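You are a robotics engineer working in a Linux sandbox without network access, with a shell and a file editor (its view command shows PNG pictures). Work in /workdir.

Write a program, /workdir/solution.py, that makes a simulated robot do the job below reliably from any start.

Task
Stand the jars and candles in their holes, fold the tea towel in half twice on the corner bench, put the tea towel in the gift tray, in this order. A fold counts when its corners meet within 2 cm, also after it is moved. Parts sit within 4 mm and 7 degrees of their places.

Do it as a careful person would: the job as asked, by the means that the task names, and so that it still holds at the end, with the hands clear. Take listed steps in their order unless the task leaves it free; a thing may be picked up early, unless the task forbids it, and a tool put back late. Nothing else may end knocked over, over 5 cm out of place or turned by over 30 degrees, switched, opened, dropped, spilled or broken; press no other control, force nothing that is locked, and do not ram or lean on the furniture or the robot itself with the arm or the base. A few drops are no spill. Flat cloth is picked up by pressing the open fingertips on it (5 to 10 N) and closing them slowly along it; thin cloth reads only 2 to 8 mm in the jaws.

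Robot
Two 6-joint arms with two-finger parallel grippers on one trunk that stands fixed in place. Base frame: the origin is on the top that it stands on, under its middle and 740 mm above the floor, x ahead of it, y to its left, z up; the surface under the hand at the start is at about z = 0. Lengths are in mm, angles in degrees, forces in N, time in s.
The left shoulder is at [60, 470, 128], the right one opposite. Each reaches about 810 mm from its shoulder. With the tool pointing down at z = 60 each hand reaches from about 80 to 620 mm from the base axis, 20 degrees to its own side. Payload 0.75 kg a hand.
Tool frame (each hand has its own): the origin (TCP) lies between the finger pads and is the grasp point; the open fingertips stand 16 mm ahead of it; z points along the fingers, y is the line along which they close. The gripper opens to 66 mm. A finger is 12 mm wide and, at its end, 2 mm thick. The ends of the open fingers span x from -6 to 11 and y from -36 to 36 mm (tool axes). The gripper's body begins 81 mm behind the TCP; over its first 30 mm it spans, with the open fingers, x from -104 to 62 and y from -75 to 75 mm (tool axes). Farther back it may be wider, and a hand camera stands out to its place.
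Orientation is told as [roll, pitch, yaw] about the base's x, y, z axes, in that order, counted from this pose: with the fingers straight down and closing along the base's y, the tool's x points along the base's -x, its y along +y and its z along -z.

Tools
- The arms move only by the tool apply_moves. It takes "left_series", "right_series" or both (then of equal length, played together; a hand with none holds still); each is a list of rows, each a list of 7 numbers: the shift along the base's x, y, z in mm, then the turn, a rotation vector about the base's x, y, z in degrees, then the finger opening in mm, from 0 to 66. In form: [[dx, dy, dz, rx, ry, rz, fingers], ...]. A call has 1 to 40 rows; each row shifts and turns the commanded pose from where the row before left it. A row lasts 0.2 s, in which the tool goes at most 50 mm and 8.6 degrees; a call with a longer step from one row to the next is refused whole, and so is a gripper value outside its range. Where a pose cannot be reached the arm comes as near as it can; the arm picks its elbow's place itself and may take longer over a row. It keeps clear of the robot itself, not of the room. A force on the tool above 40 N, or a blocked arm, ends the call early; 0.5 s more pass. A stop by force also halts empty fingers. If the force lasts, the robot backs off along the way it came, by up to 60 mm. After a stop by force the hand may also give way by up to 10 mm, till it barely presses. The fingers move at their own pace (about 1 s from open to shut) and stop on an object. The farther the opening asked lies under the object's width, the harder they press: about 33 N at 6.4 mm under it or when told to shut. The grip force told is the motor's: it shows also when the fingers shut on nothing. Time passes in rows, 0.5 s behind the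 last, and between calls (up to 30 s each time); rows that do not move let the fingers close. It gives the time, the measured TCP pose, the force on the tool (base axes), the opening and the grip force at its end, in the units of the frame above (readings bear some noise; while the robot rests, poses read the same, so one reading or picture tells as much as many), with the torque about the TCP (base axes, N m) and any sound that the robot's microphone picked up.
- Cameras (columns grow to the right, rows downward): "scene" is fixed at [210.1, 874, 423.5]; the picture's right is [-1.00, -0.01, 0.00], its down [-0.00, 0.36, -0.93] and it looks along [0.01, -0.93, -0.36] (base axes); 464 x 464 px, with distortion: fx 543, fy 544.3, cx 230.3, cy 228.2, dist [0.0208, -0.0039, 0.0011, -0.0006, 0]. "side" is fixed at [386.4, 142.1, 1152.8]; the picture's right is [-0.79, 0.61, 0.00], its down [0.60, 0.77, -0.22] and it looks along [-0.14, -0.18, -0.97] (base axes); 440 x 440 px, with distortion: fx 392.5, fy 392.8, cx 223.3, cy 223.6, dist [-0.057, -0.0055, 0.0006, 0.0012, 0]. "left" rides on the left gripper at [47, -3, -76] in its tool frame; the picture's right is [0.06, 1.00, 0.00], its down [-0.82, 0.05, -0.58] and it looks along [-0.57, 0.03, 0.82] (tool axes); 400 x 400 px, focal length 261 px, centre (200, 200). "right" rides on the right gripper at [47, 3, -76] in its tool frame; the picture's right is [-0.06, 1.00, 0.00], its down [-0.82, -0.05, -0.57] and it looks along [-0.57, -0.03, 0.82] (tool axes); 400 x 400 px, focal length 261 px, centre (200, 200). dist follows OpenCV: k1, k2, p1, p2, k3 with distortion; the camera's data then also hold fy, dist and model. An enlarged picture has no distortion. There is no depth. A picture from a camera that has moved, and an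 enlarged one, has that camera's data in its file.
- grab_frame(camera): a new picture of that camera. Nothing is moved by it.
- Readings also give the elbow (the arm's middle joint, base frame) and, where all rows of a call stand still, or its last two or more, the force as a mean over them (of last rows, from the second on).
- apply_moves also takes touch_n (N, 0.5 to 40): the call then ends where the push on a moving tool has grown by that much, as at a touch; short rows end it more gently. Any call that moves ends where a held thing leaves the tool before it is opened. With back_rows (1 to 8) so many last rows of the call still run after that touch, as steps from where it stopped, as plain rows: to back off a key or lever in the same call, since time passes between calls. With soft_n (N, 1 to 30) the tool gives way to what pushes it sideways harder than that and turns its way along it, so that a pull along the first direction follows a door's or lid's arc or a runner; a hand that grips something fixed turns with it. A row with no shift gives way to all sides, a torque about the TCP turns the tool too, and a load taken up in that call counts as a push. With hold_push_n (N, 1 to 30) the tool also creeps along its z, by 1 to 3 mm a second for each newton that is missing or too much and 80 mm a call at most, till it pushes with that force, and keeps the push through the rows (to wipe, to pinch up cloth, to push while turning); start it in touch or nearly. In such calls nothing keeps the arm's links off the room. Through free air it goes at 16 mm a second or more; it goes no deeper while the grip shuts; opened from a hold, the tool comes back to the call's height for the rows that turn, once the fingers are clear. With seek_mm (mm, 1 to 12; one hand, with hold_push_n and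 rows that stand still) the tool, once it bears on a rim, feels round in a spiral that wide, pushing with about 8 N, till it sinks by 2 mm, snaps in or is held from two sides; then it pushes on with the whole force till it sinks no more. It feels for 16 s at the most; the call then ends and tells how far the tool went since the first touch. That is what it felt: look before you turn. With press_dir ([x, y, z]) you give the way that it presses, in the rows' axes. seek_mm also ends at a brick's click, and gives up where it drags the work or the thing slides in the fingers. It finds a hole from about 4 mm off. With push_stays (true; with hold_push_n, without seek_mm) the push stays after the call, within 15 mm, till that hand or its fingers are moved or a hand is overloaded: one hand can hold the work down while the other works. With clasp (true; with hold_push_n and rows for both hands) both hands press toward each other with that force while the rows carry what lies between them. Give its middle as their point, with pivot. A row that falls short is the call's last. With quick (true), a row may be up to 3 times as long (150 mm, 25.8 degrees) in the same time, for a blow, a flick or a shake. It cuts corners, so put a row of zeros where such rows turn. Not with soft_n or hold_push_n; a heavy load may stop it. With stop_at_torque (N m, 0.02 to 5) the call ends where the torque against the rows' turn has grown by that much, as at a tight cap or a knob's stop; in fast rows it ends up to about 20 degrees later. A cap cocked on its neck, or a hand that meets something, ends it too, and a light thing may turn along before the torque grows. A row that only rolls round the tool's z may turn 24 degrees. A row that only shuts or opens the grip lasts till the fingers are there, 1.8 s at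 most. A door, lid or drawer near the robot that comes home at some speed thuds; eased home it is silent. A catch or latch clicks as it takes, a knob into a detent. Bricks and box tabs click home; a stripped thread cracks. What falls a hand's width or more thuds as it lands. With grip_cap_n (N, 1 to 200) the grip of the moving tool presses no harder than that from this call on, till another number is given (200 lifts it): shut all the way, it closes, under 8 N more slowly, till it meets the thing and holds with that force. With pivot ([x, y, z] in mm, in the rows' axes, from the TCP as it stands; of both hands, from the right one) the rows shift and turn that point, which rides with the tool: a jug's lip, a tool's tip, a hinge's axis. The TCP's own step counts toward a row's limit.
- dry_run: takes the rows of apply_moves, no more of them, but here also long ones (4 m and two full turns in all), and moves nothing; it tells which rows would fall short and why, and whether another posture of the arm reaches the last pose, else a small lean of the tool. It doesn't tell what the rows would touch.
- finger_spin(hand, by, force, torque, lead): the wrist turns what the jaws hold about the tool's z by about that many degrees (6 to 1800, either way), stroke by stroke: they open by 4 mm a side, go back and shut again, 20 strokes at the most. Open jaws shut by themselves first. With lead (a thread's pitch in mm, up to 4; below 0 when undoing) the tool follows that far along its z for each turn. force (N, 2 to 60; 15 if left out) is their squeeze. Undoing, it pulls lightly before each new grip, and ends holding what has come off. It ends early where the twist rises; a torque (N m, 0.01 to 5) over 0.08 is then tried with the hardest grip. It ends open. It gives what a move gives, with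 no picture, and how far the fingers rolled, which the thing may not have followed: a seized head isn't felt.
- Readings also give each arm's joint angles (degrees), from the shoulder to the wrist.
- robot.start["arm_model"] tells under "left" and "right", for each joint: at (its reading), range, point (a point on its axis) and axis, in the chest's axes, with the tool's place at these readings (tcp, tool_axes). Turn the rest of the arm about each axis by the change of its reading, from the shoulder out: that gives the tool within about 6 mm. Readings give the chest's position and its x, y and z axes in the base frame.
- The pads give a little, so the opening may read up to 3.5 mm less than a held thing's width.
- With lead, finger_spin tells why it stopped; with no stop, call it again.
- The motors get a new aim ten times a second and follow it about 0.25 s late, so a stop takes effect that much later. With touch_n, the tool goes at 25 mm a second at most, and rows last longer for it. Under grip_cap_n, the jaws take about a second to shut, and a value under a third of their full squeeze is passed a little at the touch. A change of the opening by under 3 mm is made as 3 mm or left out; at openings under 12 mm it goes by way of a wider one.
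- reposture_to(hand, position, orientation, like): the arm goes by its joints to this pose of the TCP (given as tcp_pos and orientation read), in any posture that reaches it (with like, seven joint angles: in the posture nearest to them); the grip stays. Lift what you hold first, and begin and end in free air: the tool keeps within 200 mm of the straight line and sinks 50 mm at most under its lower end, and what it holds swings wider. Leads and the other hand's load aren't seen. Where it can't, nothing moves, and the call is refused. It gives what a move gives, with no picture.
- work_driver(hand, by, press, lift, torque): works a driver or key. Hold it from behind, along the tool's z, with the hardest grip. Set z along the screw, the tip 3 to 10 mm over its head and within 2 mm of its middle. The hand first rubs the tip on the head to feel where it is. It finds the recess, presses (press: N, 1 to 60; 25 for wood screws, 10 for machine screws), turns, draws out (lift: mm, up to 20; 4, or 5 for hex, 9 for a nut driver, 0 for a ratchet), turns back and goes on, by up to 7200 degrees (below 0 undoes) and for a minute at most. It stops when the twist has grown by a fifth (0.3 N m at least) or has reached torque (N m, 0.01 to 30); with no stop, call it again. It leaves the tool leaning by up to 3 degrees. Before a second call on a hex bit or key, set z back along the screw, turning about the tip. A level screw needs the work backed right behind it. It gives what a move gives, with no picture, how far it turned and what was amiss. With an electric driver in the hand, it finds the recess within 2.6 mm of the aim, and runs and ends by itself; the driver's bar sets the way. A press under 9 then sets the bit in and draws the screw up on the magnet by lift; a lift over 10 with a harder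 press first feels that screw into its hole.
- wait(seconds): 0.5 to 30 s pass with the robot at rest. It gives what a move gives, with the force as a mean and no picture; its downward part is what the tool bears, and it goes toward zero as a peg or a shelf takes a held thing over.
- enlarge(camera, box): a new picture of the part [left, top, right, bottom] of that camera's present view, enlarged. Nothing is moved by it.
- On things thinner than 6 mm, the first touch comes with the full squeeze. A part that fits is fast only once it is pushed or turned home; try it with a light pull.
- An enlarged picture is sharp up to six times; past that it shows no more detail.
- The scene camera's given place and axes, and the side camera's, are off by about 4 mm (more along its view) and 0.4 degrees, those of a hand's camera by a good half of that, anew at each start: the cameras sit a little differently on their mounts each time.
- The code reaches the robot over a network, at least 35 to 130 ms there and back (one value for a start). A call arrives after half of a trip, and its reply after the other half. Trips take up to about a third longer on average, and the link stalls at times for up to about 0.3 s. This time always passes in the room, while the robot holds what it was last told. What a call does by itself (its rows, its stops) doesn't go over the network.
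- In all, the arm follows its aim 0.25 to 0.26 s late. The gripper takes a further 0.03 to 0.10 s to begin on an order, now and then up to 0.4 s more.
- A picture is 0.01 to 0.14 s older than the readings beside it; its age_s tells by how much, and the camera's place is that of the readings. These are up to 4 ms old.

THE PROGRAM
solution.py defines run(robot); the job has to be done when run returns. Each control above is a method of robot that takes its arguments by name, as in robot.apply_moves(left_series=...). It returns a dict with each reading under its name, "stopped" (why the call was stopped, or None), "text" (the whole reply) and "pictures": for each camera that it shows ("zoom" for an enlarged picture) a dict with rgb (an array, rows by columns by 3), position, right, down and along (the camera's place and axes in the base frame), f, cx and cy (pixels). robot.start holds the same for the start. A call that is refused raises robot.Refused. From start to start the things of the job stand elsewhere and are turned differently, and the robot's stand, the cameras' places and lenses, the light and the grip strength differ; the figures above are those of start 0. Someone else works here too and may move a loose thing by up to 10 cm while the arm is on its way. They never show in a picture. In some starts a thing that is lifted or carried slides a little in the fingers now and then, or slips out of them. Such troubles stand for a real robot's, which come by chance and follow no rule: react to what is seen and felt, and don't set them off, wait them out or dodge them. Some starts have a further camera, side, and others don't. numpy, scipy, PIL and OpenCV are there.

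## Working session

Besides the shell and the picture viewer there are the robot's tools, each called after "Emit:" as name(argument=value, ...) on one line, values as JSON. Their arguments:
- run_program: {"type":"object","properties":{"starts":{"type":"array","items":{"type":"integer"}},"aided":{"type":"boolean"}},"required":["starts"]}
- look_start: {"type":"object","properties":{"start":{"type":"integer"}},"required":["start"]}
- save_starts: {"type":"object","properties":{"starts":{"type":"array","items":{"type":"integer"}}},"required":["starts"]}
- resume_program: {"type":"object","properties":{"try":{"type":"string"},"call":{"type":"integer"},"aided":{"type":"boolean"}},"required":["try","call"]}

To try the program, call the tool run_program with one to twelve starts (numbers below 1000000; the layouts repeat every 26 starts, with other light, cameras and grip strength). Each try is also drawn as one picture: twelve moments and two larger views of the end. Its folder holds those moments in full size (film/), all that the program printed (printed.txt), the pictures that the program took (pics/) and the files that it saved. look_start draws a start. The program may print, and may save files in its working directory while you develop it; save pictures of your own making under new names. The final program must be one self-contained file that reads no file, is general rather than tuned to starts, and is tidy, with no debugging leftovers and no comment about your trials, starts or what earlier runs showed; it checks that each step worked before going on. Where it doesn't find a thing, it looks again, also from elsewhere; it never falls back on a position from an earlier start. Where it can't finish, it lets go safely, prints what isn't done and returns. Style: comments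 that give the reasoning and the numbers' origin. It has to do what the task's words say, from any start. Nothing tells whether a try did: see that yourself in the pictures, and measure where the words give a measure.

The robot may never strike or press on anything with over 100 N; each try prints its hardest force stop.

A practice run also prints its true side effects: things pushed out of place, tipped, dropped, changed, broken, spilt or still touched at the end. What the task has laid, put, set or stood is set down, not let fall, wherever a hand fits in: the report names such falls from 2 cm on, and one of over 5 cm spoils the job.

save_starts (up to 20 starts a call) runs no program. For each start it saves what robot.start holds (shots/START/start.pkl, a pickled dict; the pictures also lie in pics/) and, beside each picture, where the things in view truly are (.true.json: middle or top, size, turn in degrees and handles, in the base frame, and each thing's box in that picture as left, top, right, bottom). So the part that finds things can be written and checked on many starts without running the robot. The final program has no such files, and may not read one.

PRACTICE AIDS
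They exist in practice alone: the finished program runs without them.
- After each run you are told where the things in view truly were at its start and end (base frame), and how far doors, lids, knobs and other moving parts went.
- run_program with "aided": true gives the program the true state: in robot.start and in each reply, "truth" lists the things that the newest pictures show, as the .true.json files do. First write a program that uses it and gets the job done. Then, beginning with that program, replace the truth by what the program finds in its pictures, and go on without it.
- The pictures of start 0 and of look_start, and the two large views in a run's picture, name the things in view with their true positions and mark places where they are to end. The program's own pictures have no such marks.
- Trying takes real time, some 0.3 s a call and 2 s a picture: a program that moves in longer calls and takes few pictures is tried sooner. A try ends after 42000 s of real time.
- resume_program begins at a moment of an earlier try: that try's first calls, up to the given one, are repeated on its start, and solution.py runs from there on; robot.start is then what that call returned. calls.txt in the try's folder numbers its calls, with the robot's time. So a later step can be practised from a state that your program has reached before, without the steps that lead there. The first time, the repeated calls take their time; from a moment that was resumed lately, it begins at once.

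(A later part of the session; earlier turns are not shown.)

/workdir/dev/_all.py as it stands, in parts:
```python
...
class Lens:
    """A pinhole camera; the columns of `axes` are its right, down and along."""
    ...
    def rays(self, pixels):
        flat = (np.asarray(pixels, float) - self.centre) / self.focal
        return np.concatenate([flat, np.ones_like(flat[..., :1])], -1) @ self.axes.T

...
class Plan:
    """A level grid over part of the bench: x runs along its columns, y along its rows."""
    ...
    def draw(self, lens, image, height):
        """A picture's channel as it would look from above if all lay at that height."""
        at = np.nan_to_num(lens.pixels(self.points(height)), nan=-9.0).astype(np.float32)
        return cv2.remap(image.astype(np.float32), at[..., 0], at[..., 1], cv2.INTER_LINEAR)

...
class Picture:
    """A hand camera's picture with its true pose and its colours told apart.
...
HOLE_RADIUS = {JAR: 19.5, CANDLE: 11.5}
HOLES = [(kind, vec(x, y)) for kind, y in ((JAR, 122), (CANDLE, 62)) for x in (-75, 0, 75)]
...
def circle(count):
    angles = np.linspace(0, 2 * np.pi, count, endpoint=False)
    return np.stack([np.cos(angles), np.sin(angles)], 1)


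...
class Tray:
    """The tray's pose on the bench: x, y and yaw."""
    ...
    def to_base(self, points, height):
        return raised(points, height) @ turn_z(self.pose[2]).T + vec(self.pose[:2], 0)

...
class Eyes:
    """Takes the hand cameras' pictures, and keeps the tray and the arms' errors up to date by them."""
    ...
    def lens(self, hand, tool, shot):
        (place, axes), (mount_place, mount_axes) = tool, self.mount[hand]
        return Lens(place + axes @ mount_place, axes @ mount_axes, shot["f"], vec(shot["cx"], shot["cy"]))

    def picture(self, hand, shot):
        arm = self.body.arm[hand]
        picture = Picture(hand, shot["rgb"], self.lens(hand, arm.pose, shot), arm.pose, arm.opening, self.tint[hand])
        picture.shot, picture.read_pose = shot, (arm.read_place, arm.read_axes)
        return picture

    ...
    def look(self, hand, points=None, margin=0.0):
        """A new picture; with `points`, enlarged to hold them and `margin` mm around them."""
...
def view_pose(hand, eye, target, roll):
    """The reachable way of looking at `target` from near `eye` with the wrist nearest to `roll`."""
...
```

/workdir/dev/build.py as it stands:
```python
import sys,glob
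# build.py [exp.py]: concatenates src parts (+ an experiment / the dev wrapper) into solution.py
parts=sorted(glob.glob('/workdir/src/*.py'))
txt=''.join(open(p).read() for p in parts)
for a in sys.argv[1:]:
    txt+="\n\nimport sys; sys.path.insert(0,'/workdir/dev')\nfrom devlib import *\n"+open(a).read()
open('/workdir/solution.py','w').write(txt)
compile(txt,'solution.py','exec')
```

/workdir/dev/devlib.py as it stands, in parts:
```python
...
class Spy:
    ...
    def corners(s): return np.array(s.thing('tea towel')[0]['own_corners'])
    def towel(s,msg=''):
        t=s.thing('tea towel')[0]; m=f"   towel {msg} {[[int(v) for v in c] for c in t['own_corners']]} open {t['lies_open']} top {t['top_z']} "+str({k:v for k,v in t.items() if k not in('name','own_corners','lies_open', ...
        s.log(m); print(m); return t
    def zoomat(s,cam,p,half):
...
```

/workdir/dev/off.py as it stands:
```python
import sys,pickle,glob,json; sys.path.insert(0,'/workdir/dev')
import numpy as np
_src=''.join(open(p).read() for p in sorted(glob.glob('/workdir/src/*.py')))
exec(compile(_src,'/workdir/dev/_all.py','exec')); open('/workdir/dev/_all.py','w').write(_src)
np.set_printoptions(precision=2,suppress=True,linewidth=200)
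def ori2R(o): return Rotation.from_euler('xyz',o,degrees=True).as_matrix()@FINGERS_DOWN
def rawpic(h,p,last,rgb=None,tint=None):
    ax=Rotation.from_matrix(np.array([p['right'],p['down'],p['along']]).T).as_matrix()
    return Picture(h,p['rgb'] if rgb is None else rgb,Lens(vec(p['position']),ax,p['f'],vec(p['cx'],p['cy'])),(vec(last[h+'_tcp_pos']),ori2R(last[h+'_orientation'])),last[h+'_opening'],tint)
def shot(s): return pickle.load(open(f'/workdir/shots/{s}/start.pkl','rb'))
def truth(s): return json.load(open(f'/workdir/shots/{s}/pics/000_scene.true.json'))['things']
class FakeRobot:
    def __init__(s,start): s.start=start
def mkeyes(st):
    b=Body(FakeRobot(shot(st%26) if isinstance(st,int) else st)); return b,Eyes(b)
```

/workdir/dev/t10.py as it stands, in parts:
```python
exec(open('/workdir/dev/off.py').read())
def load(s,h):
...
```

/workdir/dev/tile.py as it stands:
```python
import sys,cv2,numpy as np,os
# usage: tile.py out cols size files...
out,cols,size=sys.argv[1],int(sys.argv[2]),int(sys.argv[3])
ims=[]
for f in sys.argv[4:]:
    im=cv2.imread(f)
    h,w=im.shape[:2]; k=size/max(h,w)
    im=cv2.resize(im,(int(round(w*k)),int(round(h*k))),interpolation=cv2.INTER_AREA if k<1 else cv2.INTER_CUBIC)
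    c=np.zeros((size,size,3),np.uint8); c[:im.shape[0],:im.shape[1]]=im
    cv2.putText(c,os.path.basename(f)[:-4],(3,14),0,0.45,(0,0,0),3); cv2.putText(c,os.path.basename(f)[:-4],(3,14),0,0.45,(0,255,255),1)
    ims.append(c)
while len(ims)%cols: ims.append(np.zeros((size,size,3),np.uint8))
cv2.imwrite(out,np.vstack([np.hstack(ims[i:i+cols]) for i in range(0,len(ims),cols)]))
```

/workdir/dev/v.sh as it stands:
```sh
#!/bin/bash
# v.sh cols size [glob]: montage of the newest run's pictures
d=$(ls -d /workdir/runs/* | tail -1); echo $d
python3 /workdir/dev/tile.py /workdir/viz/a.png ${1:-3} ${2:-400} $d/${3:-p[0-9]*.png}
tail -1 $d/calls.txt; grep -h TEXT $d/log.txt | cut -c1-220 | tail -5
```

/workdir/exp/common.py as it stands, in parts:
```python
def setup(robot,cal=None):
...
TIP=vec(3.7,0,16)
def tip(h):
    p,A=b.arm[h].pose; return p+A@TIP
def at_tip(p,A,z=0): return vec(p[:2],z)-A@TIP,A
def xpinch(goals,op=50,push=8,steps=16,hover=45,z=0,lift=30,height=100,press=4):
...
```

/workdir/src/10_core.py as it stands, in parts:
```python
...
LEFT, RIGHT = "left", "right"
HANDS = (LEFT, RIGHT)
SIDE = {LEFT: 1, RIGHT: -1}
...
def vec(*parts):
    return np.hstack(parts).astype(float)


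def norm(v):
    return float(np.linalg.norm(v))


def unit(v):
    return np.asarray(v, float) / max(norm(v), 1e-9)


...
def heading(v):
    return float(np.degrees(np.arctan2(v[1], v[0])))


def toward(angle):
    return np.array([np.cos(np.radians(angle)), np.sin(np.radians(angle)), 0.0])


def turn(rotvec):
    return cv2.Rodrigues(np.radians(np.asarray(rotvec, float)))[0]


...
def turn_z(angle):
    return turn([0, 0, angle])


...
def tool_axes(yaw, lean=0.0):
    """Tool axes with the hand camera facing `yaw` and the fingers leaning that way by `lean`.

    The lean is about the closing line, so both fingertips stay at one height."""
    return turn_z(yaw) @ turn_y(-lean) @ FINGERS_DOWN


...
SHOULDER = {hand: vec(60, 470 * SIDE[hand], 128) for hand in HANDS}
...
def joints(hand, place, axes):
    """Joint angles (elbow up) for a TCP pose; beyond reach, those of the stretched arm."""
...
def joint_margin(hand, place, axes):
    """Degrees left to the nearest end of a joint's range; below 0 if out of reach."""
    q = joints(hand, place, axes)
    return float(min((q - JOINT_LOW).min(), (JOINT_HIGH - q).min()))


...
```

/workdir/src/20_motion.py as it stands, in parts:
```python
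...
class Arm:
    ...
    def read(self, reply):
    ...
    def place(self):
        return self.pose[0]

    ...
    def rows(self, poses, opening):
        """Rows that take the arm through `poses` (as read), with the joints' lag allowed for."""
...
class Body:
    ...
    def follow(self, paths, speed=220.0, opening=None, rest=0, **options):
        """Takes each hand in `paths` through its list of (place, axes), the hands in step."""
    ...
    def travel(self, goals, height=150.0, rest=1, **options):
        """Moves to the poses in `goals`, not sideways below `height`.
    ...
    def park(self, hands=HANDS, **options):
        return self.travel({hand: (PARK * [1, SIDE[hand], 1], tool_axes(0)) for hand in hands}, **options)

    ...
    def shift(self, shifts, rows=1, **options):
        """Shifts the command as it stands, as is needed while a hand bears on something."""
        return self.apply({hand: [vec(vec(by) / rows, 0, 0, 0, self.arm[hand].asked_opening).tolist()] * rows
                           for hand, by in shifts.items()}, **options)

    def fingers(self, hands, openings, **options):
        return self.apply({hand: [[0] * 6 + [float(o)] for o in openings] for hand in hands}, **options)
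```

Emit:
resume_program(try="runs/020_start2", call=90, aided=true)

```text
start 2: the program ran to its end; ended at 157 s after 9 calls; force stops 0; side effects: none; picture: runs/021_start2/film.png
truly, at the start (base frame, mm): gift tray middle [317.0, -305.0, 12.0], turned -74.0 degrees; jam jar middle [256.0, 394.0, 33.0], turned -90.0 degrees; jam jar middle [330.0, 394.0, 33.0], turned -90.0 degrees; jam jar middle [404.0, 394.0, 33.0], turned -90.0 degrees; beeswax candle middle [256.0, 326.0, 41.0], turned -90.0 degrees; beeswax candle middle [352.0, 326.0, 41.0], turned -94.0 degrees; beeswax candle middle [404.0, 326.0, 41.0], turned -90.0 degrees; tea towel middle [339.0, 25.0, 21.0], its own corners [[338.0, 142.0, 2.0], [279.0, 7.0, 2.0], [370.0, -80.0, 1.0], [404.0, 107.0, 1.0]], 23% lying open; corner bench top [300.0, 28.0, 0.0], turned -90.0 degrees; gift tray top [262.0, -320.0, 6.0], turned -74.0 degrees; plywood goods board middle [330.0, 362.0, 5.0], turned -90.0 degrees
truly, at the end (base frame, mm): gift tray middle [317.0, -305.0, 12.0], turned -74.0 degrees; jam jar middle [256.0, 394.0, 33.0], turned -90.0 degrees; jam jar middle [330.0, 394.0, 33.0], turned -90.0 degrees; jam jar middle [404.0, 394.0, 33.0], turned -90.0 degrees; beeswax candle middle [256.0, 326.0, 41.0], turned -90.0 degrees; beeswax candle middle [352.0, 326.0, 41.0], turned -94.0 degrees; beeswax candle middle [404.0, 326.0, 41.0], turned -90.0 degrees; tea towel middle [262.0, 50.0, 3.0], its own corners [[180.0, 239.0, 1.0], [124.0, -124.0, 2.0], [386.0, -152.0, 4.0], [364.0, 222.0, 1.0]], 88% lying open; corner bench top [300.0, 28.0, 0.0], turned -90.0 degrees; gift tray top [262.0, -320.0, 6.0], turned -74.0 degrees; plywood goods board middle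 [330.0, 362.0, 5.0], turned -90.0 degrees
   towel  [[195, 211, 15], [157, -128, 5], [386, -152, 4], [366, 223, 1]] open 0.79 top 32.0 
[174.8 198.4  15. ] [ 170.3 -117.1   19.6]
   towel  [[201, 205, 14], [159, -131, 5], [386, -152, 4], [364, 222, 1]] open 0.83 top 33.0 
   towel  [[180, 239, 1], [124, -124, 2], [386, -152, 4], [364, 222, 1]] open 0.88 top 29.0
```

```bash
cd /workdir && dev/v.sh 3 440 'p00[234].png'
```

```text
/workdir/runs/021_start2
99 157.3 s grab_frame
   TEXT ["left hand out of reach, approached as far as the arm can: row 1 (row 1: the arm can't take that pose from this posture; short by 0.0 mm and 3.0 degrees)"]
   TEXT ['left hand out of reach, approached as far as the arm can: row 6 (row 6: joint 5 at its end (1 is at the shoulder); short by 39.0 mm and 3.0 degrees)']
```

View /workdir/viz/a.png

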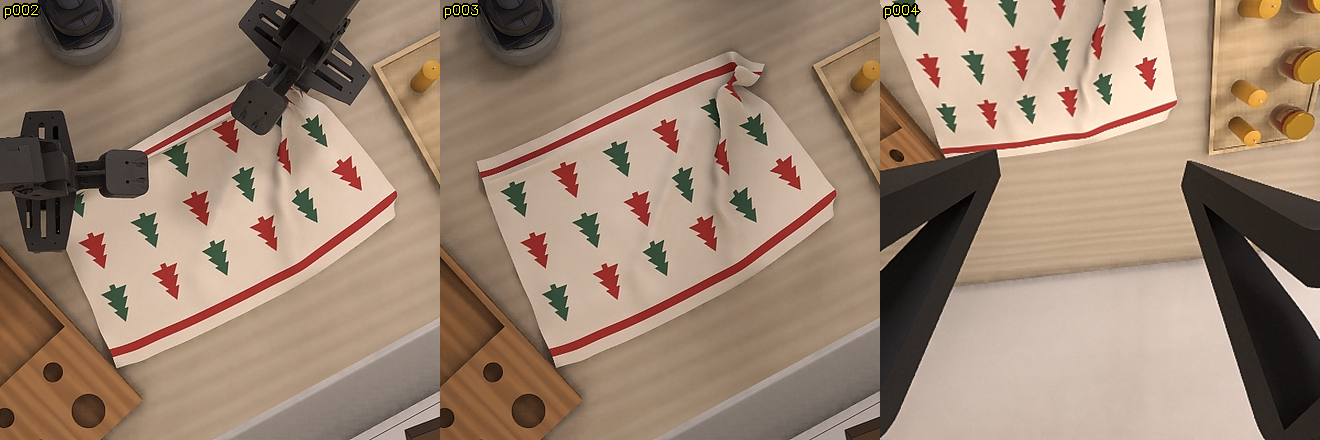

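```bash
cd /workdir && cat > dev/t11.py <<'E'
exec(open('/workdir/dev/off.py').read())
ims=[]
for s in range(26):
    T=truth(s); im=np.full((200,300,3),255,np.uint8); k=.23
    P=lambda p:(int(150-p[1]*k),int(180-p[0]*k))
    def rect(c,sz,yaw,col,th=-1):
        pts=[P(vec(c[:2],0)+turn_z(yaw)@vec(a*sz[0]/2,b*sz[1]/2,0)) for a,b in((1,1),(1,-1),(-1,-1),(-1,1))]; cv2.drawContours(im,[np.array(pts)],0,col,th)
    for t in T:
        n=t['name']
        if n=='corner bench': rect(t['top'],t['size'],t['yaw'],(0,0,0),1)
        if n=='gift tray' and 'centre' in t:
            rect(t['centre'],t['size'],t['yaw'],(60,120,190)); tr=Tray(vec(t['centre'][:2],t['yaw']))
            for kk,at in HOLES: cv2.circle(im,P(tr.to_base(at,0)),int(HOLE_RADIUS[kk]*k+.5),(0,0,0),-1)
        if 'board' in n: rect(t['centre'],t['size'],t['yaw'],(150,210,230))
    for t in T:
        n=t['name']
        if 'shirt' in n: cv2.drawContours(im,[np.array([P(c) for c in t['corners']])],0,(0,140,0),-1)
        if 'towel' in n: cv2.drawContours(im,[np.array([P(c) for c in t['corners']])],0,(0,0,255),1)
        if 'jar' in n or 'candle' in n: cv2.circle(im,P(t['centre']),int(t['size'][0]/2*k+.5),(0,0,160),-1)
    cv2.circle(im,P((0,0)),int(55*k),(90,90,90),-1)
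    for h in HANDS: cv2.circle(im,P(SHOULDER[h]),int(100*k),(90,90,90),-1); cv2.circle(im,P(SHOULDER[h]),int(595*k),(255,180,180),1)
    rect((297,100),(385,265),0,(255,0,255),1)
    cv2.putText(im,str(s),(3,14),0,.5,(0,0,0)); ims.append(im)
while len(ims)%5: ims.append(im*0)
cv2.imwrite('/workdir/viz/a.png',np.vstack([np.hstack(ims[i:i+5]) for i in range(0,30,5)]))
E
python3 dev/t11.py
```

```text
(no output)
```

View /workdir/viz/a.png

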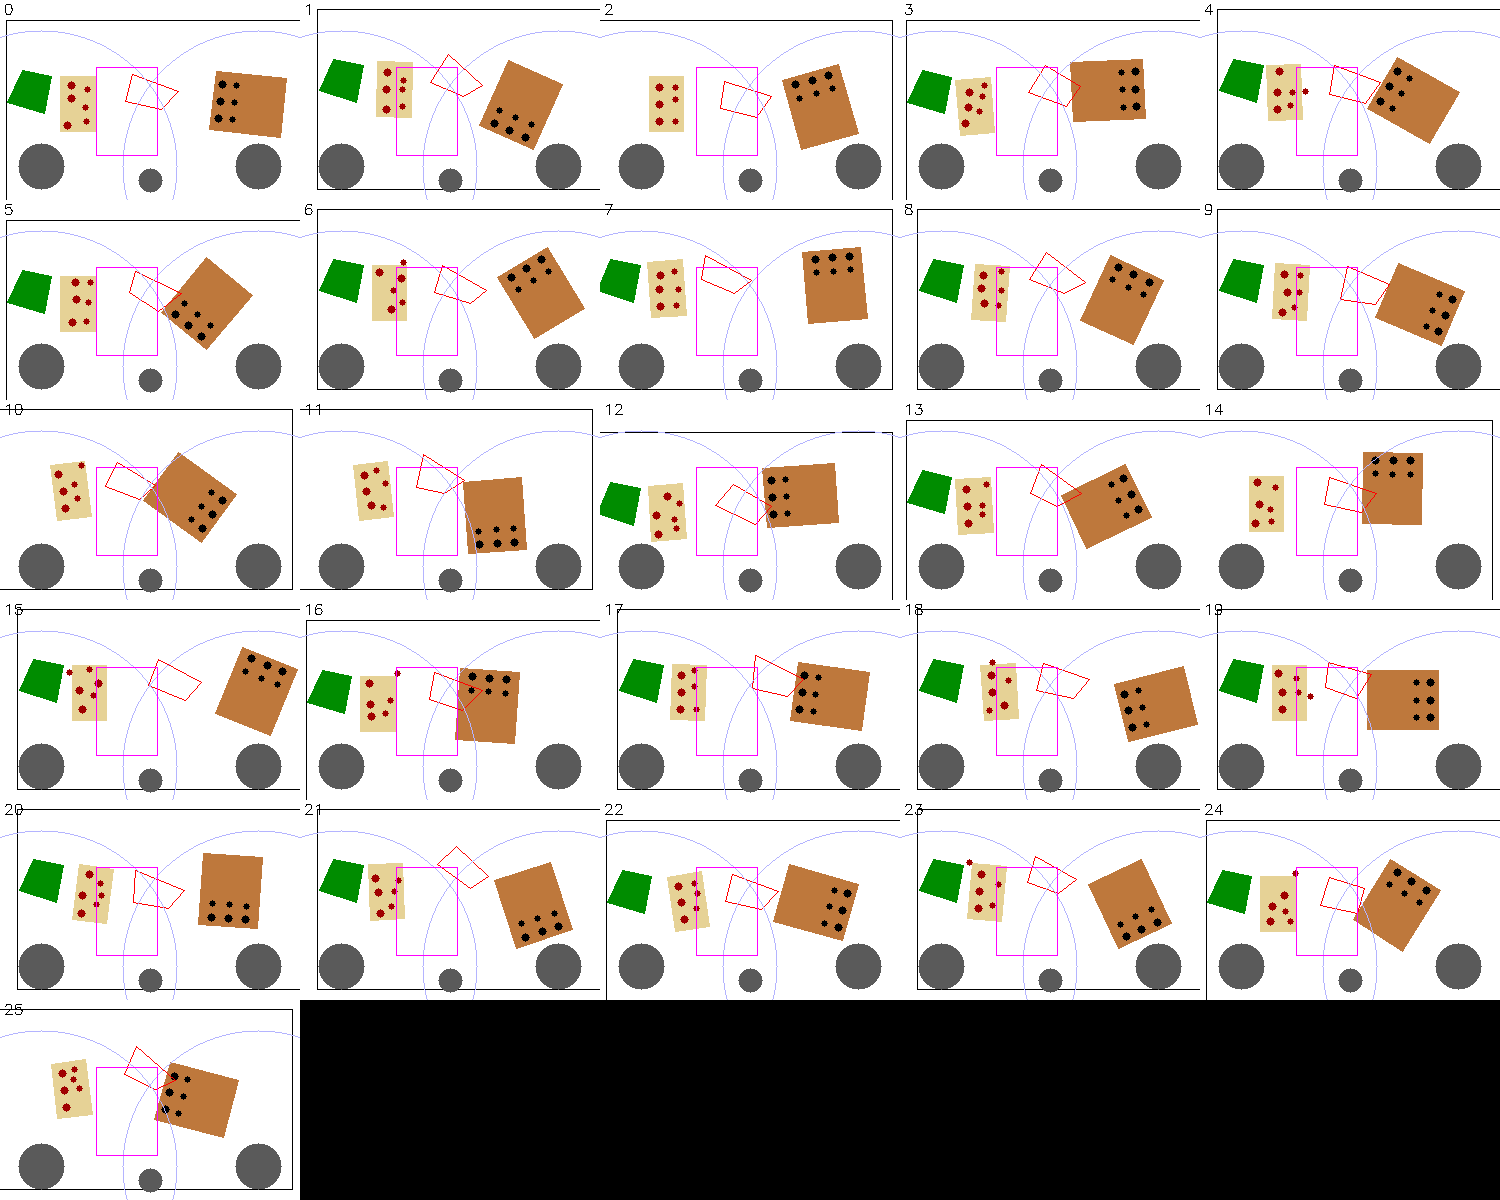

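```bash
cd /workdir && cat >> exp/common.py <<'E'
def carry(h,p,yaw,lean=0):
    # tip at p; tilts outward as little as the reach needs
    out=heading(p-SHOULDER[h])
    for t in range(0,91,3):
        A=turn(-t*toward(out+90))@tool_axes(yaw,lean); q=p-A@TIP
        if joint_margin(h,q,A)>3: return q,A
    print('unreachable',h,p); return q,A
def pair(keys,y0,hw,yaw=0):
    return {h:[carry(h,vec(x,y0+SIDE[h]*hw,z),yaw,lean) for x,z,lean in keys] for h in HANDS}
def stretch(limit=4,n=12):
    for i in range(n):
        b.shift({LEFT:(0,3,0),RIGHT:(0,-3,0)},rows=1); t=(R.force[1]-L.force[1])/2
        if t>5+limit: break
    print('stretch %.0f tension %.1f'%(norm(tip(LEFT)-tip(RIGHT)),t),L.opening,R.opening); return norm(tip(LEFT)-tip(RIGHT))
OFF=vec(-2,2,0)
E
cat > exp/e1.py <<'E'
def run(robot):
    setup(robot,'010_start2')
    cs=S.corners()+OFF; u=unit(cs[2]-cs[1]); v=toward(heading(u)+90); d=heading(u); op=44
    g={LEFT:(cs[1]+u*(op/2+9)+v*14,tool_axes(d-90,0)),RIGHT:(cs[2]-u*(op/2+12)+v*14,tool_axes(d+90,0))}
    for h,(p,A) in g.items(): print(joints(h,*at_tip(p,A)))
    g[LEFT]=(g[LEFT][0],tool_axes(d-90,6))
    xpinch(g,op=op); S.towel()
    if min(L.opening,R.opening)<.5: return
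    hw=(norm(g[LEFT][0]-g[RIGHT][0])-op)/2; print('hw',hw)
    path={h:[] for h in HANDS}
    for c,a,z in (((255,-130),0,60),((260,-70),0,170),((270,-20),-30,280),((290,20),-60,370),((330,40),-90,400)):
        for h in HANDS: path[h].append(carry(h,vec(c,z)-SIDE[h]*(hw-8)*toward(a),a+(-90 if h==LEFT else 90)))
    for h in HANDS: print([int(joints(h,*p)[5]) for p in path[h]])
    b.follow(path,speed=150,rest=2); S.towel('hang'); stretch(); S.towel(); S.zoomat('scene',(330,40,200),260)
E
python3 dev/build.py exp/common.py exp/e1.py
```

```text
(no output)
```

Emit:
resume_program(try="runs/021_start2", call=96, aided=true)

```text
start 2: the program ran to its end; ended at 198 s after 21 calls; force stops 0; side effects: tea towel is still touched; picture: runs/022_start2/film.png
truly, at the start (base frame, mm): gift tray middle [317.0, -305.0, 12.0], turned -74.0 degrees; jam jar middle [256.0, 394.0, 33.0], turned -90.0 degrees; jam jar middle [330.0, 394.0, 33.0], turned -90.0 degrees; jam jar middle [404.0, 394.0, 33.0], turned -90.0 degrees; beeswax candle middle [256.0, 326.0, 41.0], turned -90.0 degrees; beeswax candle middle [352.0, 326.0, 41.0], turned -94.0 degrees; beeswax candle middle [404.0, 326.0, 41.0], turned -90.0 degrees; tea towel middle [339.0, 25.0, 21.0], its own corners [[338.0, 142.0, 2.0], [279.0, 7.0, 2.0], [370.0, -80.0, 1.0], [404.0, 107.0, 1.0]], 23% lying open; corner bench top [300.0, 28.0, 0.0], turned -90.0 degrees; gift tray top [262.0, -320.0, 6.0], turned -74.0 degrees; plywood goods board middle [330.0, 362.0, 5.0], turned -90.0 degrees
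truly, at the end (base frame, mm): gift tray middle [317.0, -305.0, 12.0], turned -74.0 degrees; jam jar middle [256.0, 394.0, 33.0], turned -90.0 degrees; jam jar middle [330.0, 394.0, 33.0], turned -90.0 degrees; jam jar middle [404.0, 394.0, 33.0], turned -90.0 degrees; beeswax candle middle [256.0, 326.0, 41.0], turned -90.0 degrees; beeswax candle middle [352.0, 326.0, 41.0], turned -94.0 degrees; beeswax candle middle [404.0, 326.0, 41.0], turned -90.0 degrees; tea towel middle [345.0, 70.0, 233.0], its own corners [[298.0, 197.0, 68.0], [317.0, 145.0, 373.0], [301.0, -74.0, 394.0], [335.0, -7.0, 33.0]], 13% lying open; corner bench top [300.0, 28.0, 0.0], turned -90.0 degrees; gift tray top [262.0, -320.0, 6.0], turned -74.0 degrees
[ 80.9  61.7  28.6  -0.   89.7 -15.2]
[ 49.4  27.1  93.2   0.   59.6 -34.5]
pinch l aim [ 154.3 -111.4] down [ 153.4 -112.     1.4] press [ 153.3 -111.8    1.5] shut [ 160.7 -111.3    1.5] roll 0.1 -0.0 0.3 2.3 33.4 None
pinch r aim [ 351.7 -132.5] down [ 353.1 -127.4    2.2] press [ 351.4 -129.7    2.1] shut [ 354.1 -130.5    2.3] roll -0.5 -0.0 -0.1 2.3 17.4 None
  lifted [(31, 2.3, 33.0), (23, 2.3, 17.4)]
   towel  [[175, 241, 1], [152, -124, 14], [350, -156, 23], [376, 208, 1]] open 0.85 top 49.0 
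hw 77.24976280813564
[-11, -13, -47, -86, -126]
[-37, -33, -2, 28, 58]
   towel hang [[298, 144, 62], [318, 119, 369], [305, -47, 395], [339, -1, 30]] open 0.17 top 408.0 
stretch 195 tension 10.6 2.3 1.8
   towel  [[298, 195, 68], [317, 145, 373], [301, -74, 394], [334, -7, 33]] open 0.14 top 411.0
```

```bash
cd /workdir && dev/v.sh 2 500
```

```text
/workdir/runs/022_start2
117 197.5 s enlarge
```

View /workdir/viz/a.png

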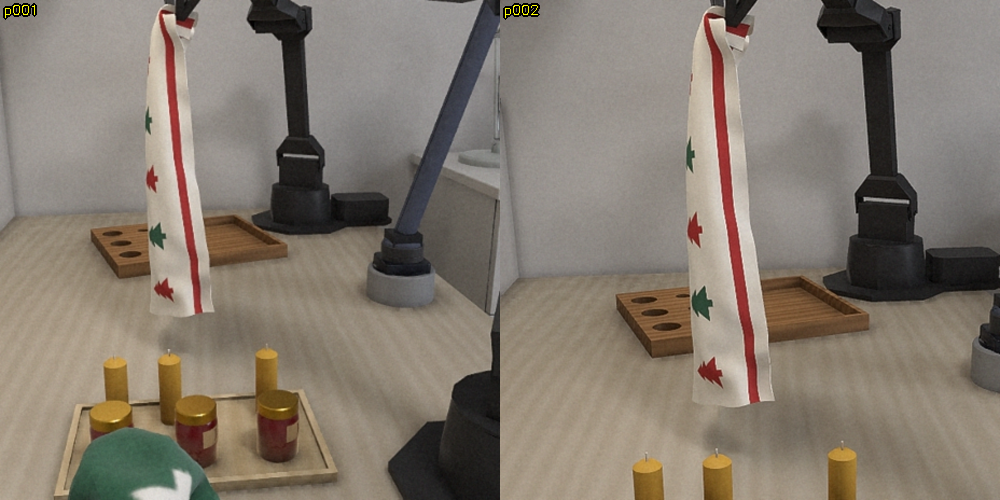

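```bash
cd /workdir && cat > exp/e1.py <<'E'
def run(robot):
    setup(robot,'010_start2')
    for p,yaw,lean in (((330,-380,330),20,60),((330,-380,470),20,65),((250,-300,400),60,60)):
        b.travel({RIGHT:(vec(p),tool_axes(yaw,lean))}); pic=e.look(RIGHT); pickle.dump((pic.lens.place,pic.lens.axes,pic.lens.focal,pic.lens.centre),open(f'l{S.np}.pkl','wb'))
E
python3 dev/build.py exp/common.py exp/e1.py
```

```text
(no output)
```

Emit:
resume_program(try="runs/010_start2", call=24)

```text
start 2: the program ran to its end; ended at 52 s after 6 calls; force stops 0; side effects: none; picture: runs/023_start2/film.png
truly, at the start (base frame, mm): gift tray middle [317.0, -305.0, 12.0], turned -74.0 degrees; jam jar middle [256.0, 394.0, 33.0], turned -90.0 degrees; jam jar middle [330.0, 394.0, 33.0], turned -90.0 degrees; jam jar middle [404.0, 394.0, 33.0], turned -90.0 degrees; beeswax candle middle [256.0, 326.0, 41.0], turned -90.0 degrees; beeswax candle middle [352.0, 326.0, 41.0], turned -94.0 degrees; beeswax candle middle [404.0, 326.0, 41.0], turned -90.0 degrees; tea towel middle [339.0, 25.0, 21.0], its own corners [[338.0, 142.0, 2.0], [279.0, 7.0, 2.0], [370.0, -80.0, 1.0], [404.0, 107.0, 1.0]], 23% lying open; corner bench top [300.0, 28.0, 0.0], turned -90.0 degrees; gift tray top [262.0, -320.0, 6.0], turned -74.0 degrees; plywood goods board middle [330.0, 362.0, 5.0], turned -90.0 degrees
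truly, at the end (base frame, mm): gift tray middle [317.0, -305.0, 12.0], turned -74.0 degrees; jam jar middle [256.0, 394.0, 33.0], turned -90.0 degrees; jam jar middle [330.0, 394.0, 33.0], turned -90.0 degrees; jam jar middle [404.0, 394.0, 33.0], turned -90.0 degrees; beeswax candle middle [256.0, 326.0, 41.0], turned -90.0 degrees; beeswax candle middle [352.0, 326.0, 41.0], turned -94.0 degrees; beeswax candle middle [404.0, 326.0, 41.0], turned -90.0 degrees; tea towel middle [339.0, 25.0, 21.0], its own corners [[338.0, 142.0, 2.0], [279.0, 7.0, 2.0], [370.0, -80.0, 1.0], [404.0, 107.0, 1.0]], 23% lying open; corner bench top [300.0, 28.0, 0.0], turned -90.0 degrees; gift tray top [262.0, -320.0, 6.0], turned -74.0 degrees; plywood goods board middle [330.0, 362.0, 5.0], turned -90.0 degrees; green t-shirt middle [379.0, 560.0, 35.0], its own corners (two of the hem, then the upper outer ends) [[281.0, 538.0, 2.0], [371.0, 525.0, 1.0], [450.0, 489.0, 1.0], [344.0, 658.0, 1.0]], the middle of its top edge [476.0, 599.0, 8.0], 22% lying open
```

```bash
cd /workdir && dev/v.sh 3 400
```

```text
/workdir/runs/023_start2
30 52.2 s grab_frame
```

View /workdir/viz/a.png

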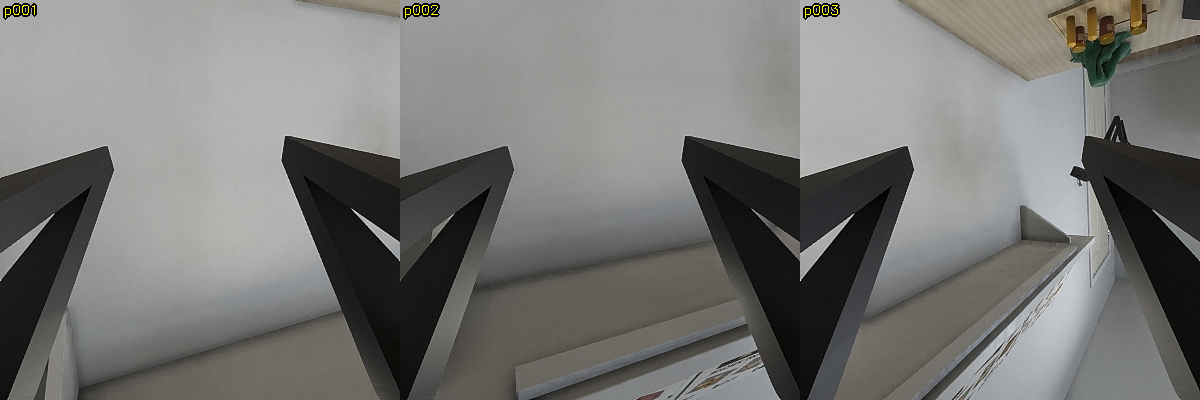

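```bash
cd /workdir && cat > dev/t12.py <<'E'
exec(open('/workdir/dev/off.py').read())
Ls=[Lens(*pickle.load(open(f'/workdir/runs/023_start2/l{i}.pkl','rb'))) for i in(1,2,3)]
def tri(obs):
    # line along y: find x,z
    A=[];B=[]
    for i,px in obs:
        r=Ls[i].rays(px); n=unit(vec(r[2],-r[0])); A.append(n); B.append(n@Ls[i].place[[0,2]])
    A=np.array(A); x=np.linalg.lstsq(A,B,rcond=None)[0]; return x,A@x-B
print('wall/shelf',tri([(0,(85,387)),(0,(335,312)),(1,(90,288)),(1,(300,242)),(2,(80,315)),(2,(220,240))]))
for nm,o in (('lamp back',[(1,(120,367)),(1,(330,302)),(2,(100,395)),(2,(268,243))]),('lamp front',[(1,(122,397)),(1,(340,318)),(2,(115,398)),(2,(272,248))]),('front',[(1,(190,398)),(1,(345,333)),(2,(140,398)),(2,(290,243))])): print(nm,tri(o))
E
python3 dev/t12.py
```

```text
wall/shelf (array([693.52, 659.44]), array([ 3.93, -5.08,  7.64, -4.87,  4.71, -6.33]))
lamp back (array([359.97, 545.19]), array([  5.9 ,   3.6 ,   1.59, -11.09]))
lamp front (array([320.95, 521.85]), array([ 6.5 ,  3.76, -1.69, -8.58]))
front (array([336.27, 550.82]), array([ 3.7 , -0.39,  0.1 , -3.41]))
```

```bash
cd /workdir
cat > exp/e1.py <<'E'
def run(robot):
    setup(robot,'010_start2')
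    y0=40; hw=94; yaw={LEFT:-180,RIGHT:0}
    keys=[(450,400),(510,375),(470,330),(370,230),(260,120),(190,45),(140,6)]
    path={h:[carry(h,vec(x,y0+SIDE[h]*hw,z),yaw[h]) for x,z in keys] for h in HANDS}
    for h in HANDS: print([int(joints(h,*p)[5]) for p in path[h]])
    b.follow(path,rest=2,speed=120)
    S.zoomat('side',(300,40,0),260); S.towel(); print(tip(LEFT),tip(RIGHT))
    b.fingers(HANDS,[10,20,30,40,44]); S.towel()
    b.shift({h:(0,0,80) for h in HANDS},rows=4); b.park(opening=66); S.towel(); S.zoomat('side',(300,40,0),260)
E
python3 dev/build.py exp/common.py exp/e1.py
```

```text
(no output)
```

Emit:
resume_program(try="runs/022_start2", call=117, aided=true)

```text
start 2: the program ran to its end; ended at 216 s after 7 calls; force stops 0; side effects: none; picture: runs/024_start2/film.png
truly, at the start (base frame, mm): gift tray middle [317.0, -305.0, 12.0], turned -74.0 degrees; jam jar middle [256.0, 394.0, 33.0], turned -90.0 degrees; jam jar middle [330.0, 394.0, 33.0], turned -90.0 degrees; jam jar middle [404.0, 394.0, 33.0], turned -90.0 degrees; beeswax candle middle [256.0, 326.0, 41.0], turned -90.0 degrees; beeswax candle middle [352.0, 326.0, 41.0], turned -94.0 degrees; beeswax candle middle [404.0, 326.0, 41.0], turned -90.0 degrees; tea towel middle [339.0, 25.0, 21.0], its own corners [[338.0, 142.0, 2.0], [279.0, 7.0, 2.0], [370.0, -80.0, 1.0], [404.0, 107.0, 1.0]], 23% lying open; corner bench top [300.0, 28.0, 0.0], turned -90.0 degrees; gift tray top [262.0, -320.0, 6.0], turned -74.0 degrees; plywood goods board middle [330.0, 362.0, 5.0], turned -90.0 degrees
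truly, at the end (base frame, mm): gift tray middle [317.0, -305.0, 12.0], turned -74.0 degrees; jam jar middle [256.0, 394.0, 33.0], turned -90.0 degrees; jam jar middle [330.0, 394.0, 33.0], turned -90.0 degrees; jam jar middle [404.0, 394.0, 33.0], turned -90.0 degrees; beeswax candle middle [256.0, 326.0, 41.0], turned -90.0 degrees; beeswax candle middle [352.0, 326.0, 41.0], turned -94.0 degrees; beeswax candle middle [404.0, 326.0, 41.0], turned -90.0 degrees; tea towel middle [316.0, 47.0, 3.0], its own corners [[474.0, 186.0, 1.0], [143.0, 149.0, 1.0], [115.0, -81.0, 4.0], [493.0, -64.0, 1.0]], 84% lying open; corner bench top [300.0, 28.0, 0.0], turned -90.0 degrees; gift tray top [262.0, -320.0, 6.0], turned -74.0 degrees; plywood goods board middle [330.0, 362.0, 5.0], turned -90.0 degrees; green t-shirt middle [379.0, 560.0, 35.0], its own corners (two of the hem, then the upper outer ends) [[281.0, 538.0, 2.0], [371.0, 525.0, 1.0], [450.0, 489.0, 1.0], [344.0, 658.0, 1.0]], the middle of its top edge [476.0, 599.0, 8.0], 22% lying open
[-138, -143, -140, -132, -120, -110, -102]
[46, 42, 45, 52, 63, 72, 78]
   towel  [[474, 186, 1], [141, 148, 1], [121, -74, 27], [493, -64, 1]] open 0.83 top 31.0 
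[139.1 137.5  10.9] [140.7 -57.4  17.1]
   towel  [[474, 186, 1], [143, 149, 1], [115, -81, 4], [493, -64, 1]] open 0.84 top 31.0 
   towel  [[474, 186, 1], [143, 149, 1], [115, -81, 4], [493, -64, 1]] open 0.84 top 31.0
```

```bash
cd /workdir && dev/v.sh 2 500 'p00[23].png'
```

```text
/workdir/runs/024_start2
124 215.8 s enlarge
```

View /workdir/viz/a.png

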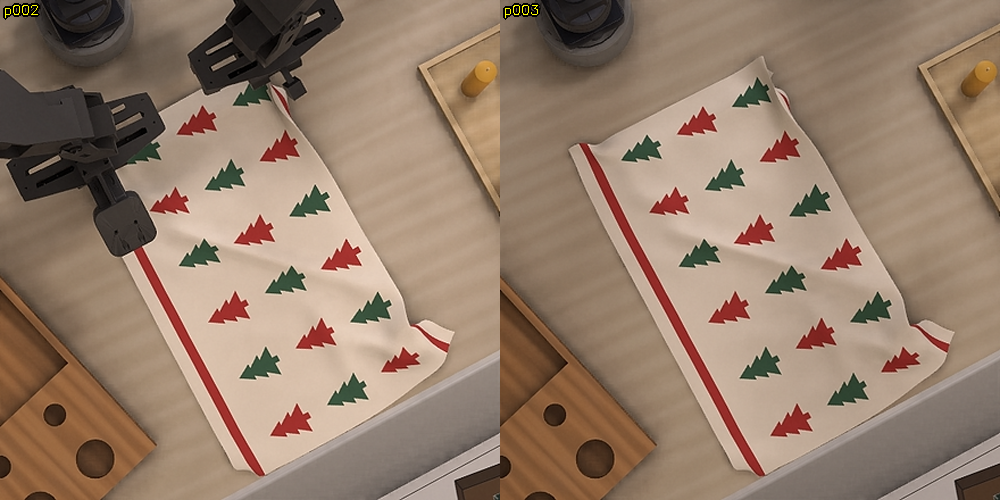

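```bash
cd /workdir && cat >> exp/common.py <<'E'
def keep(pic):
    pickle.dump(dict(hand=pic.hand,lens=(pic.lens.place,pic.lens.axes,pic.lens.focal,pic.lens.centre),tool=pic.tool,opening=b.arm[pic.hand].opening,tint=pic.tint,truth=S.truth),open(f'k{S.np:03d}.pkl','wb')); return pic
_look=Eyes.look
Eyes.look=lambda self,*a,**k: keep(_look(self,*a,**k))
def view(h,eye,target,roll=0,**k):
    b.travel({h:view_pose(h,vec(eye),vec(target),roll)},opening=66); return e.look(h,**k)
E
cat >> dev/off.py <<'E'
def kept(run,n):
    d=pickle.load(open(f'/workdir/runs/{run}/k{n:03d}.pkl','rb')); rgb=cv2.imread(f'/workdir/runs/{run}/p{n:03d}.png')[:,:,::-1]
    p=Picture(d['hand'],rgb,Lens(*d['lens']),d['tool'],d['opening'],d['tint']); p.truth=d['truth']; return p
def towel_truth(p): return np.array([t for t in p.truth if t['name']=='tea towel'][0]['own_corners'])
def plan_rgb(p,plan,z=2): return np.clip(plan.draw(p.lens,p.rgb,z),0,255).astype(np.uint8)[:,:,::-1].copy()
E
cat > exp/e1.py <<'E'
def run(robot):
    setup(robot,'010_start2')
    view(RIGHT,(280,-60,400),(310,40,0)); view(RIGHT,(200,-80,240),(200,-20,0));  view(RIGHT,(380,-80,240),(420,-20,0)); b.park([RIGHT])
    view(LEFT,(280,120,400),(310,40,0)); view(LEFT,(200,140,240),(200,80,0));  view(LEFT,(380,140,240),(420,80,0))
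E
python3 dev/build.py exp/common.py exp/e1.py
```

```text
(no output)
```

Emit:
resume_program(try="runs/024_start2", call=124, aided=true)

```text
start 2: the program ran to its end; ended at 233 s after 13 calls; force stops 0; side effects: none; picture: runs/025_start2/film.png
truly, at the start (base frame, mm): gift tray middle [317.0, -305.0, 12.0], turned -74.0 degrees; jam jar middle [256.0, 394.0, 33.0], turned -90.0 degrees; jam jar middle [330.0, 394.0, 33.0], turned -90.0 degrees; jam jar middle [404.0, 394.0, 33.0], turned -90.0 degrees; beeswax candle middle [256.0, 326.0, 41.0], turned -90.0 degrees; beeswax candle middle [352.0, 326.0, 41.0], turned -94.0 degrees; beeswax candle middle [404.0, 326.0, 41.0], turned -90.0 degrees; tea towel middle [339.0, 25.0, 21.0], its own corners [[338.0, 142.0, 2.0], [279.0, 7.0, 2.0], [370.0, -80.0, 1.0], [404.0, 107.0, 1.0]], 23% lying open; corner bench top [300.0, 28.0, 0.0], turned -90.0 degrees; gift tray top [262.0, -320.0, 6.0], turned -74.0 degrees; plywood goods board middle [330.0, 362.0, 5.0], turned -90.0 degrees
truly, at the end (base frame, mm): gift tray middle [317.0, -305.0, 12.0], turned -74.0 degrees; jam jar middle [256.0, 394.0, 33.0], turned -90.0 degrees; jam jar middle [330.0, 394.0, 33.0], turned -90.0 degrees; jam jar middle [404.0, 394.0, 33.0], turned -90.0 degrees; beeswax candle middle [256.0, 326.0, 41.0], turned -90.0 degrees; beeswax candle middle [352.0, 326.0, 41.0], turned -94.0 degrees; beeswax candle middle [404.0, 326.0, 41.0], turned -90.0 degrees; tea towel middle [316.0, 47.0, 3.0], its own corners [[474.0, 186.0, 1.0], [143.0, 149.0, 1.0], [115.0, -81.0, 4.0], [493.0, -64.0, 1.0]], 84% lying open; corner bench top [300.0, 28.0, 0.0], turned -90.0 degrees; gift tray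 top [262.0, -320.0, 6.0], turned -74.0 degrees; plywood goods board middle [330.0, 362.0, 5.0], turned -90.0 degrees
```

```bash
cd /workdir && cat > dev/t13.py <<'E'
exec(open('/workdir/dev/off.py').read())
plan=Plan((80,-130),(530,220),1.0); rows=[]
ps=[kept('025_start2',n) for n in range(1,7)]
g=lambda a,lo,hi:cv2.cvtColor(np.clip((a-lo)/(hi-lo)*255,0,255).astype(np.uint8),cv2.COLOR_GRAY2BGR)
rows.append(np.hstack([plan_rgb(p,plan) for p in ps[:3]])); rows.append(np.hstack([plan_rgb(p,plan) for p in ps[3:]]))
rows.append(np.hstack([g(plan.draw(p.lens,p.warmth,2),-.25,.15) for p in (ps[0],ps[3],ps[4])]))
cv2.imwrite('/workdir/viz/a.png',np.vstack(rows)); print(towel_truth(ps[0]))
E
python3 dev/t13.py
```

```text
[[474. 186.   1.]
 [143. 149.   1.]
 [115. -81.   4.]
 [493. -64.   1.]]
```

View /workdir/viz/a.png

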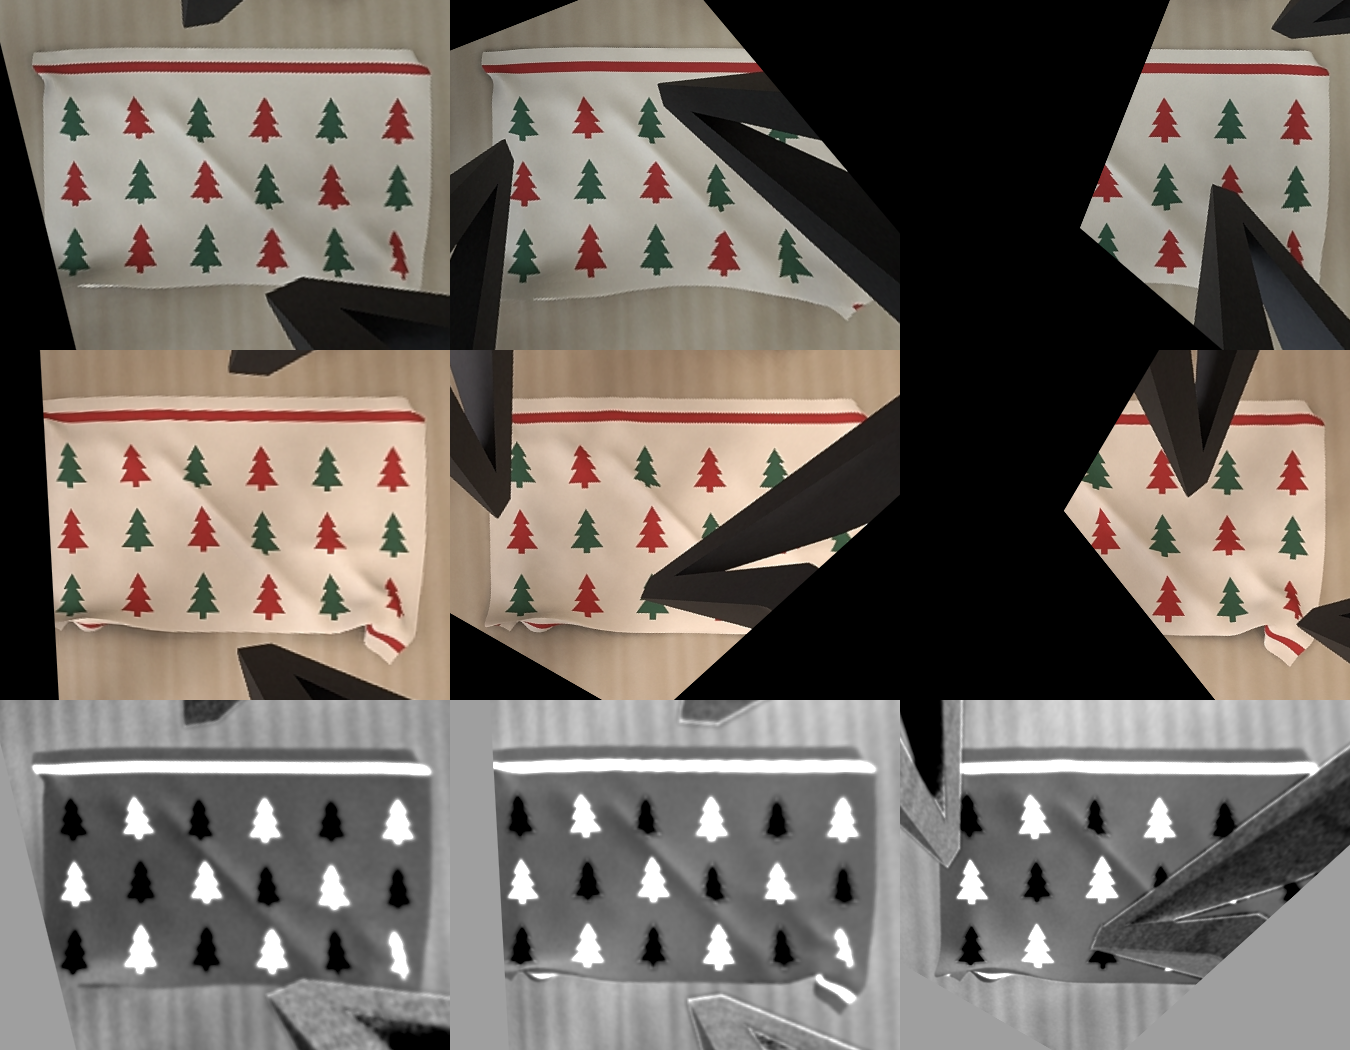

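```bash
cd /workdir
cat >> exp/common.py <<'E'
def stripe_y(pic,x,near):
    plan=Plan((x-20,near-35),(x+20,near+35),1.0); red=plan.draw(pic.lens,(pic.yellow<-.4)&pic.free,2).mean(1)
    return (red*plan.xy[:,0,1]).sum()/red.sum()
def jaws(h):
    return keep(e.picture(h,S.enlarge(camera=h,box=[130,70,270,210])['pictures']['zoom']))
E
cat > exp/e1.py <<'E'
def run(robot):
    setup(robot,'010_start2')
    for x,outer,op in ((440,-12,42),(370,-12,30),(300,6,30),(230,6,20),(400,-5,45),(260,-20,44)):
        A=tool_axes(0); b.travel({RIGHT:at_tip(vec(x,-62,0),A,70)},opening=66,height=60)
        edge=stripe_y(e.look(RIGHT),x-35,-65)-19
        print('--',x,outer,op,'edge %.1f'%edge)
        p=vec(x,edge+outer+op/2,0); xpinch({RIGHT:(p,A)},op=op,steps=max(8,op//3),height=50,lift=25); jaws(RIGHT)
        b.follow({RIGHT:[at_tip(p,A,8)]},speed=60,rest=1); b.fingers([RIGHT],[op]*3); b.shift({RIGHT:(0,0,40)},rows=2)
    view(RIGHT,(280,-60,400),(310,40,0))
E
python3 dev/build.py exp/common.py exp/e1.py
```

```text
(no output)
```

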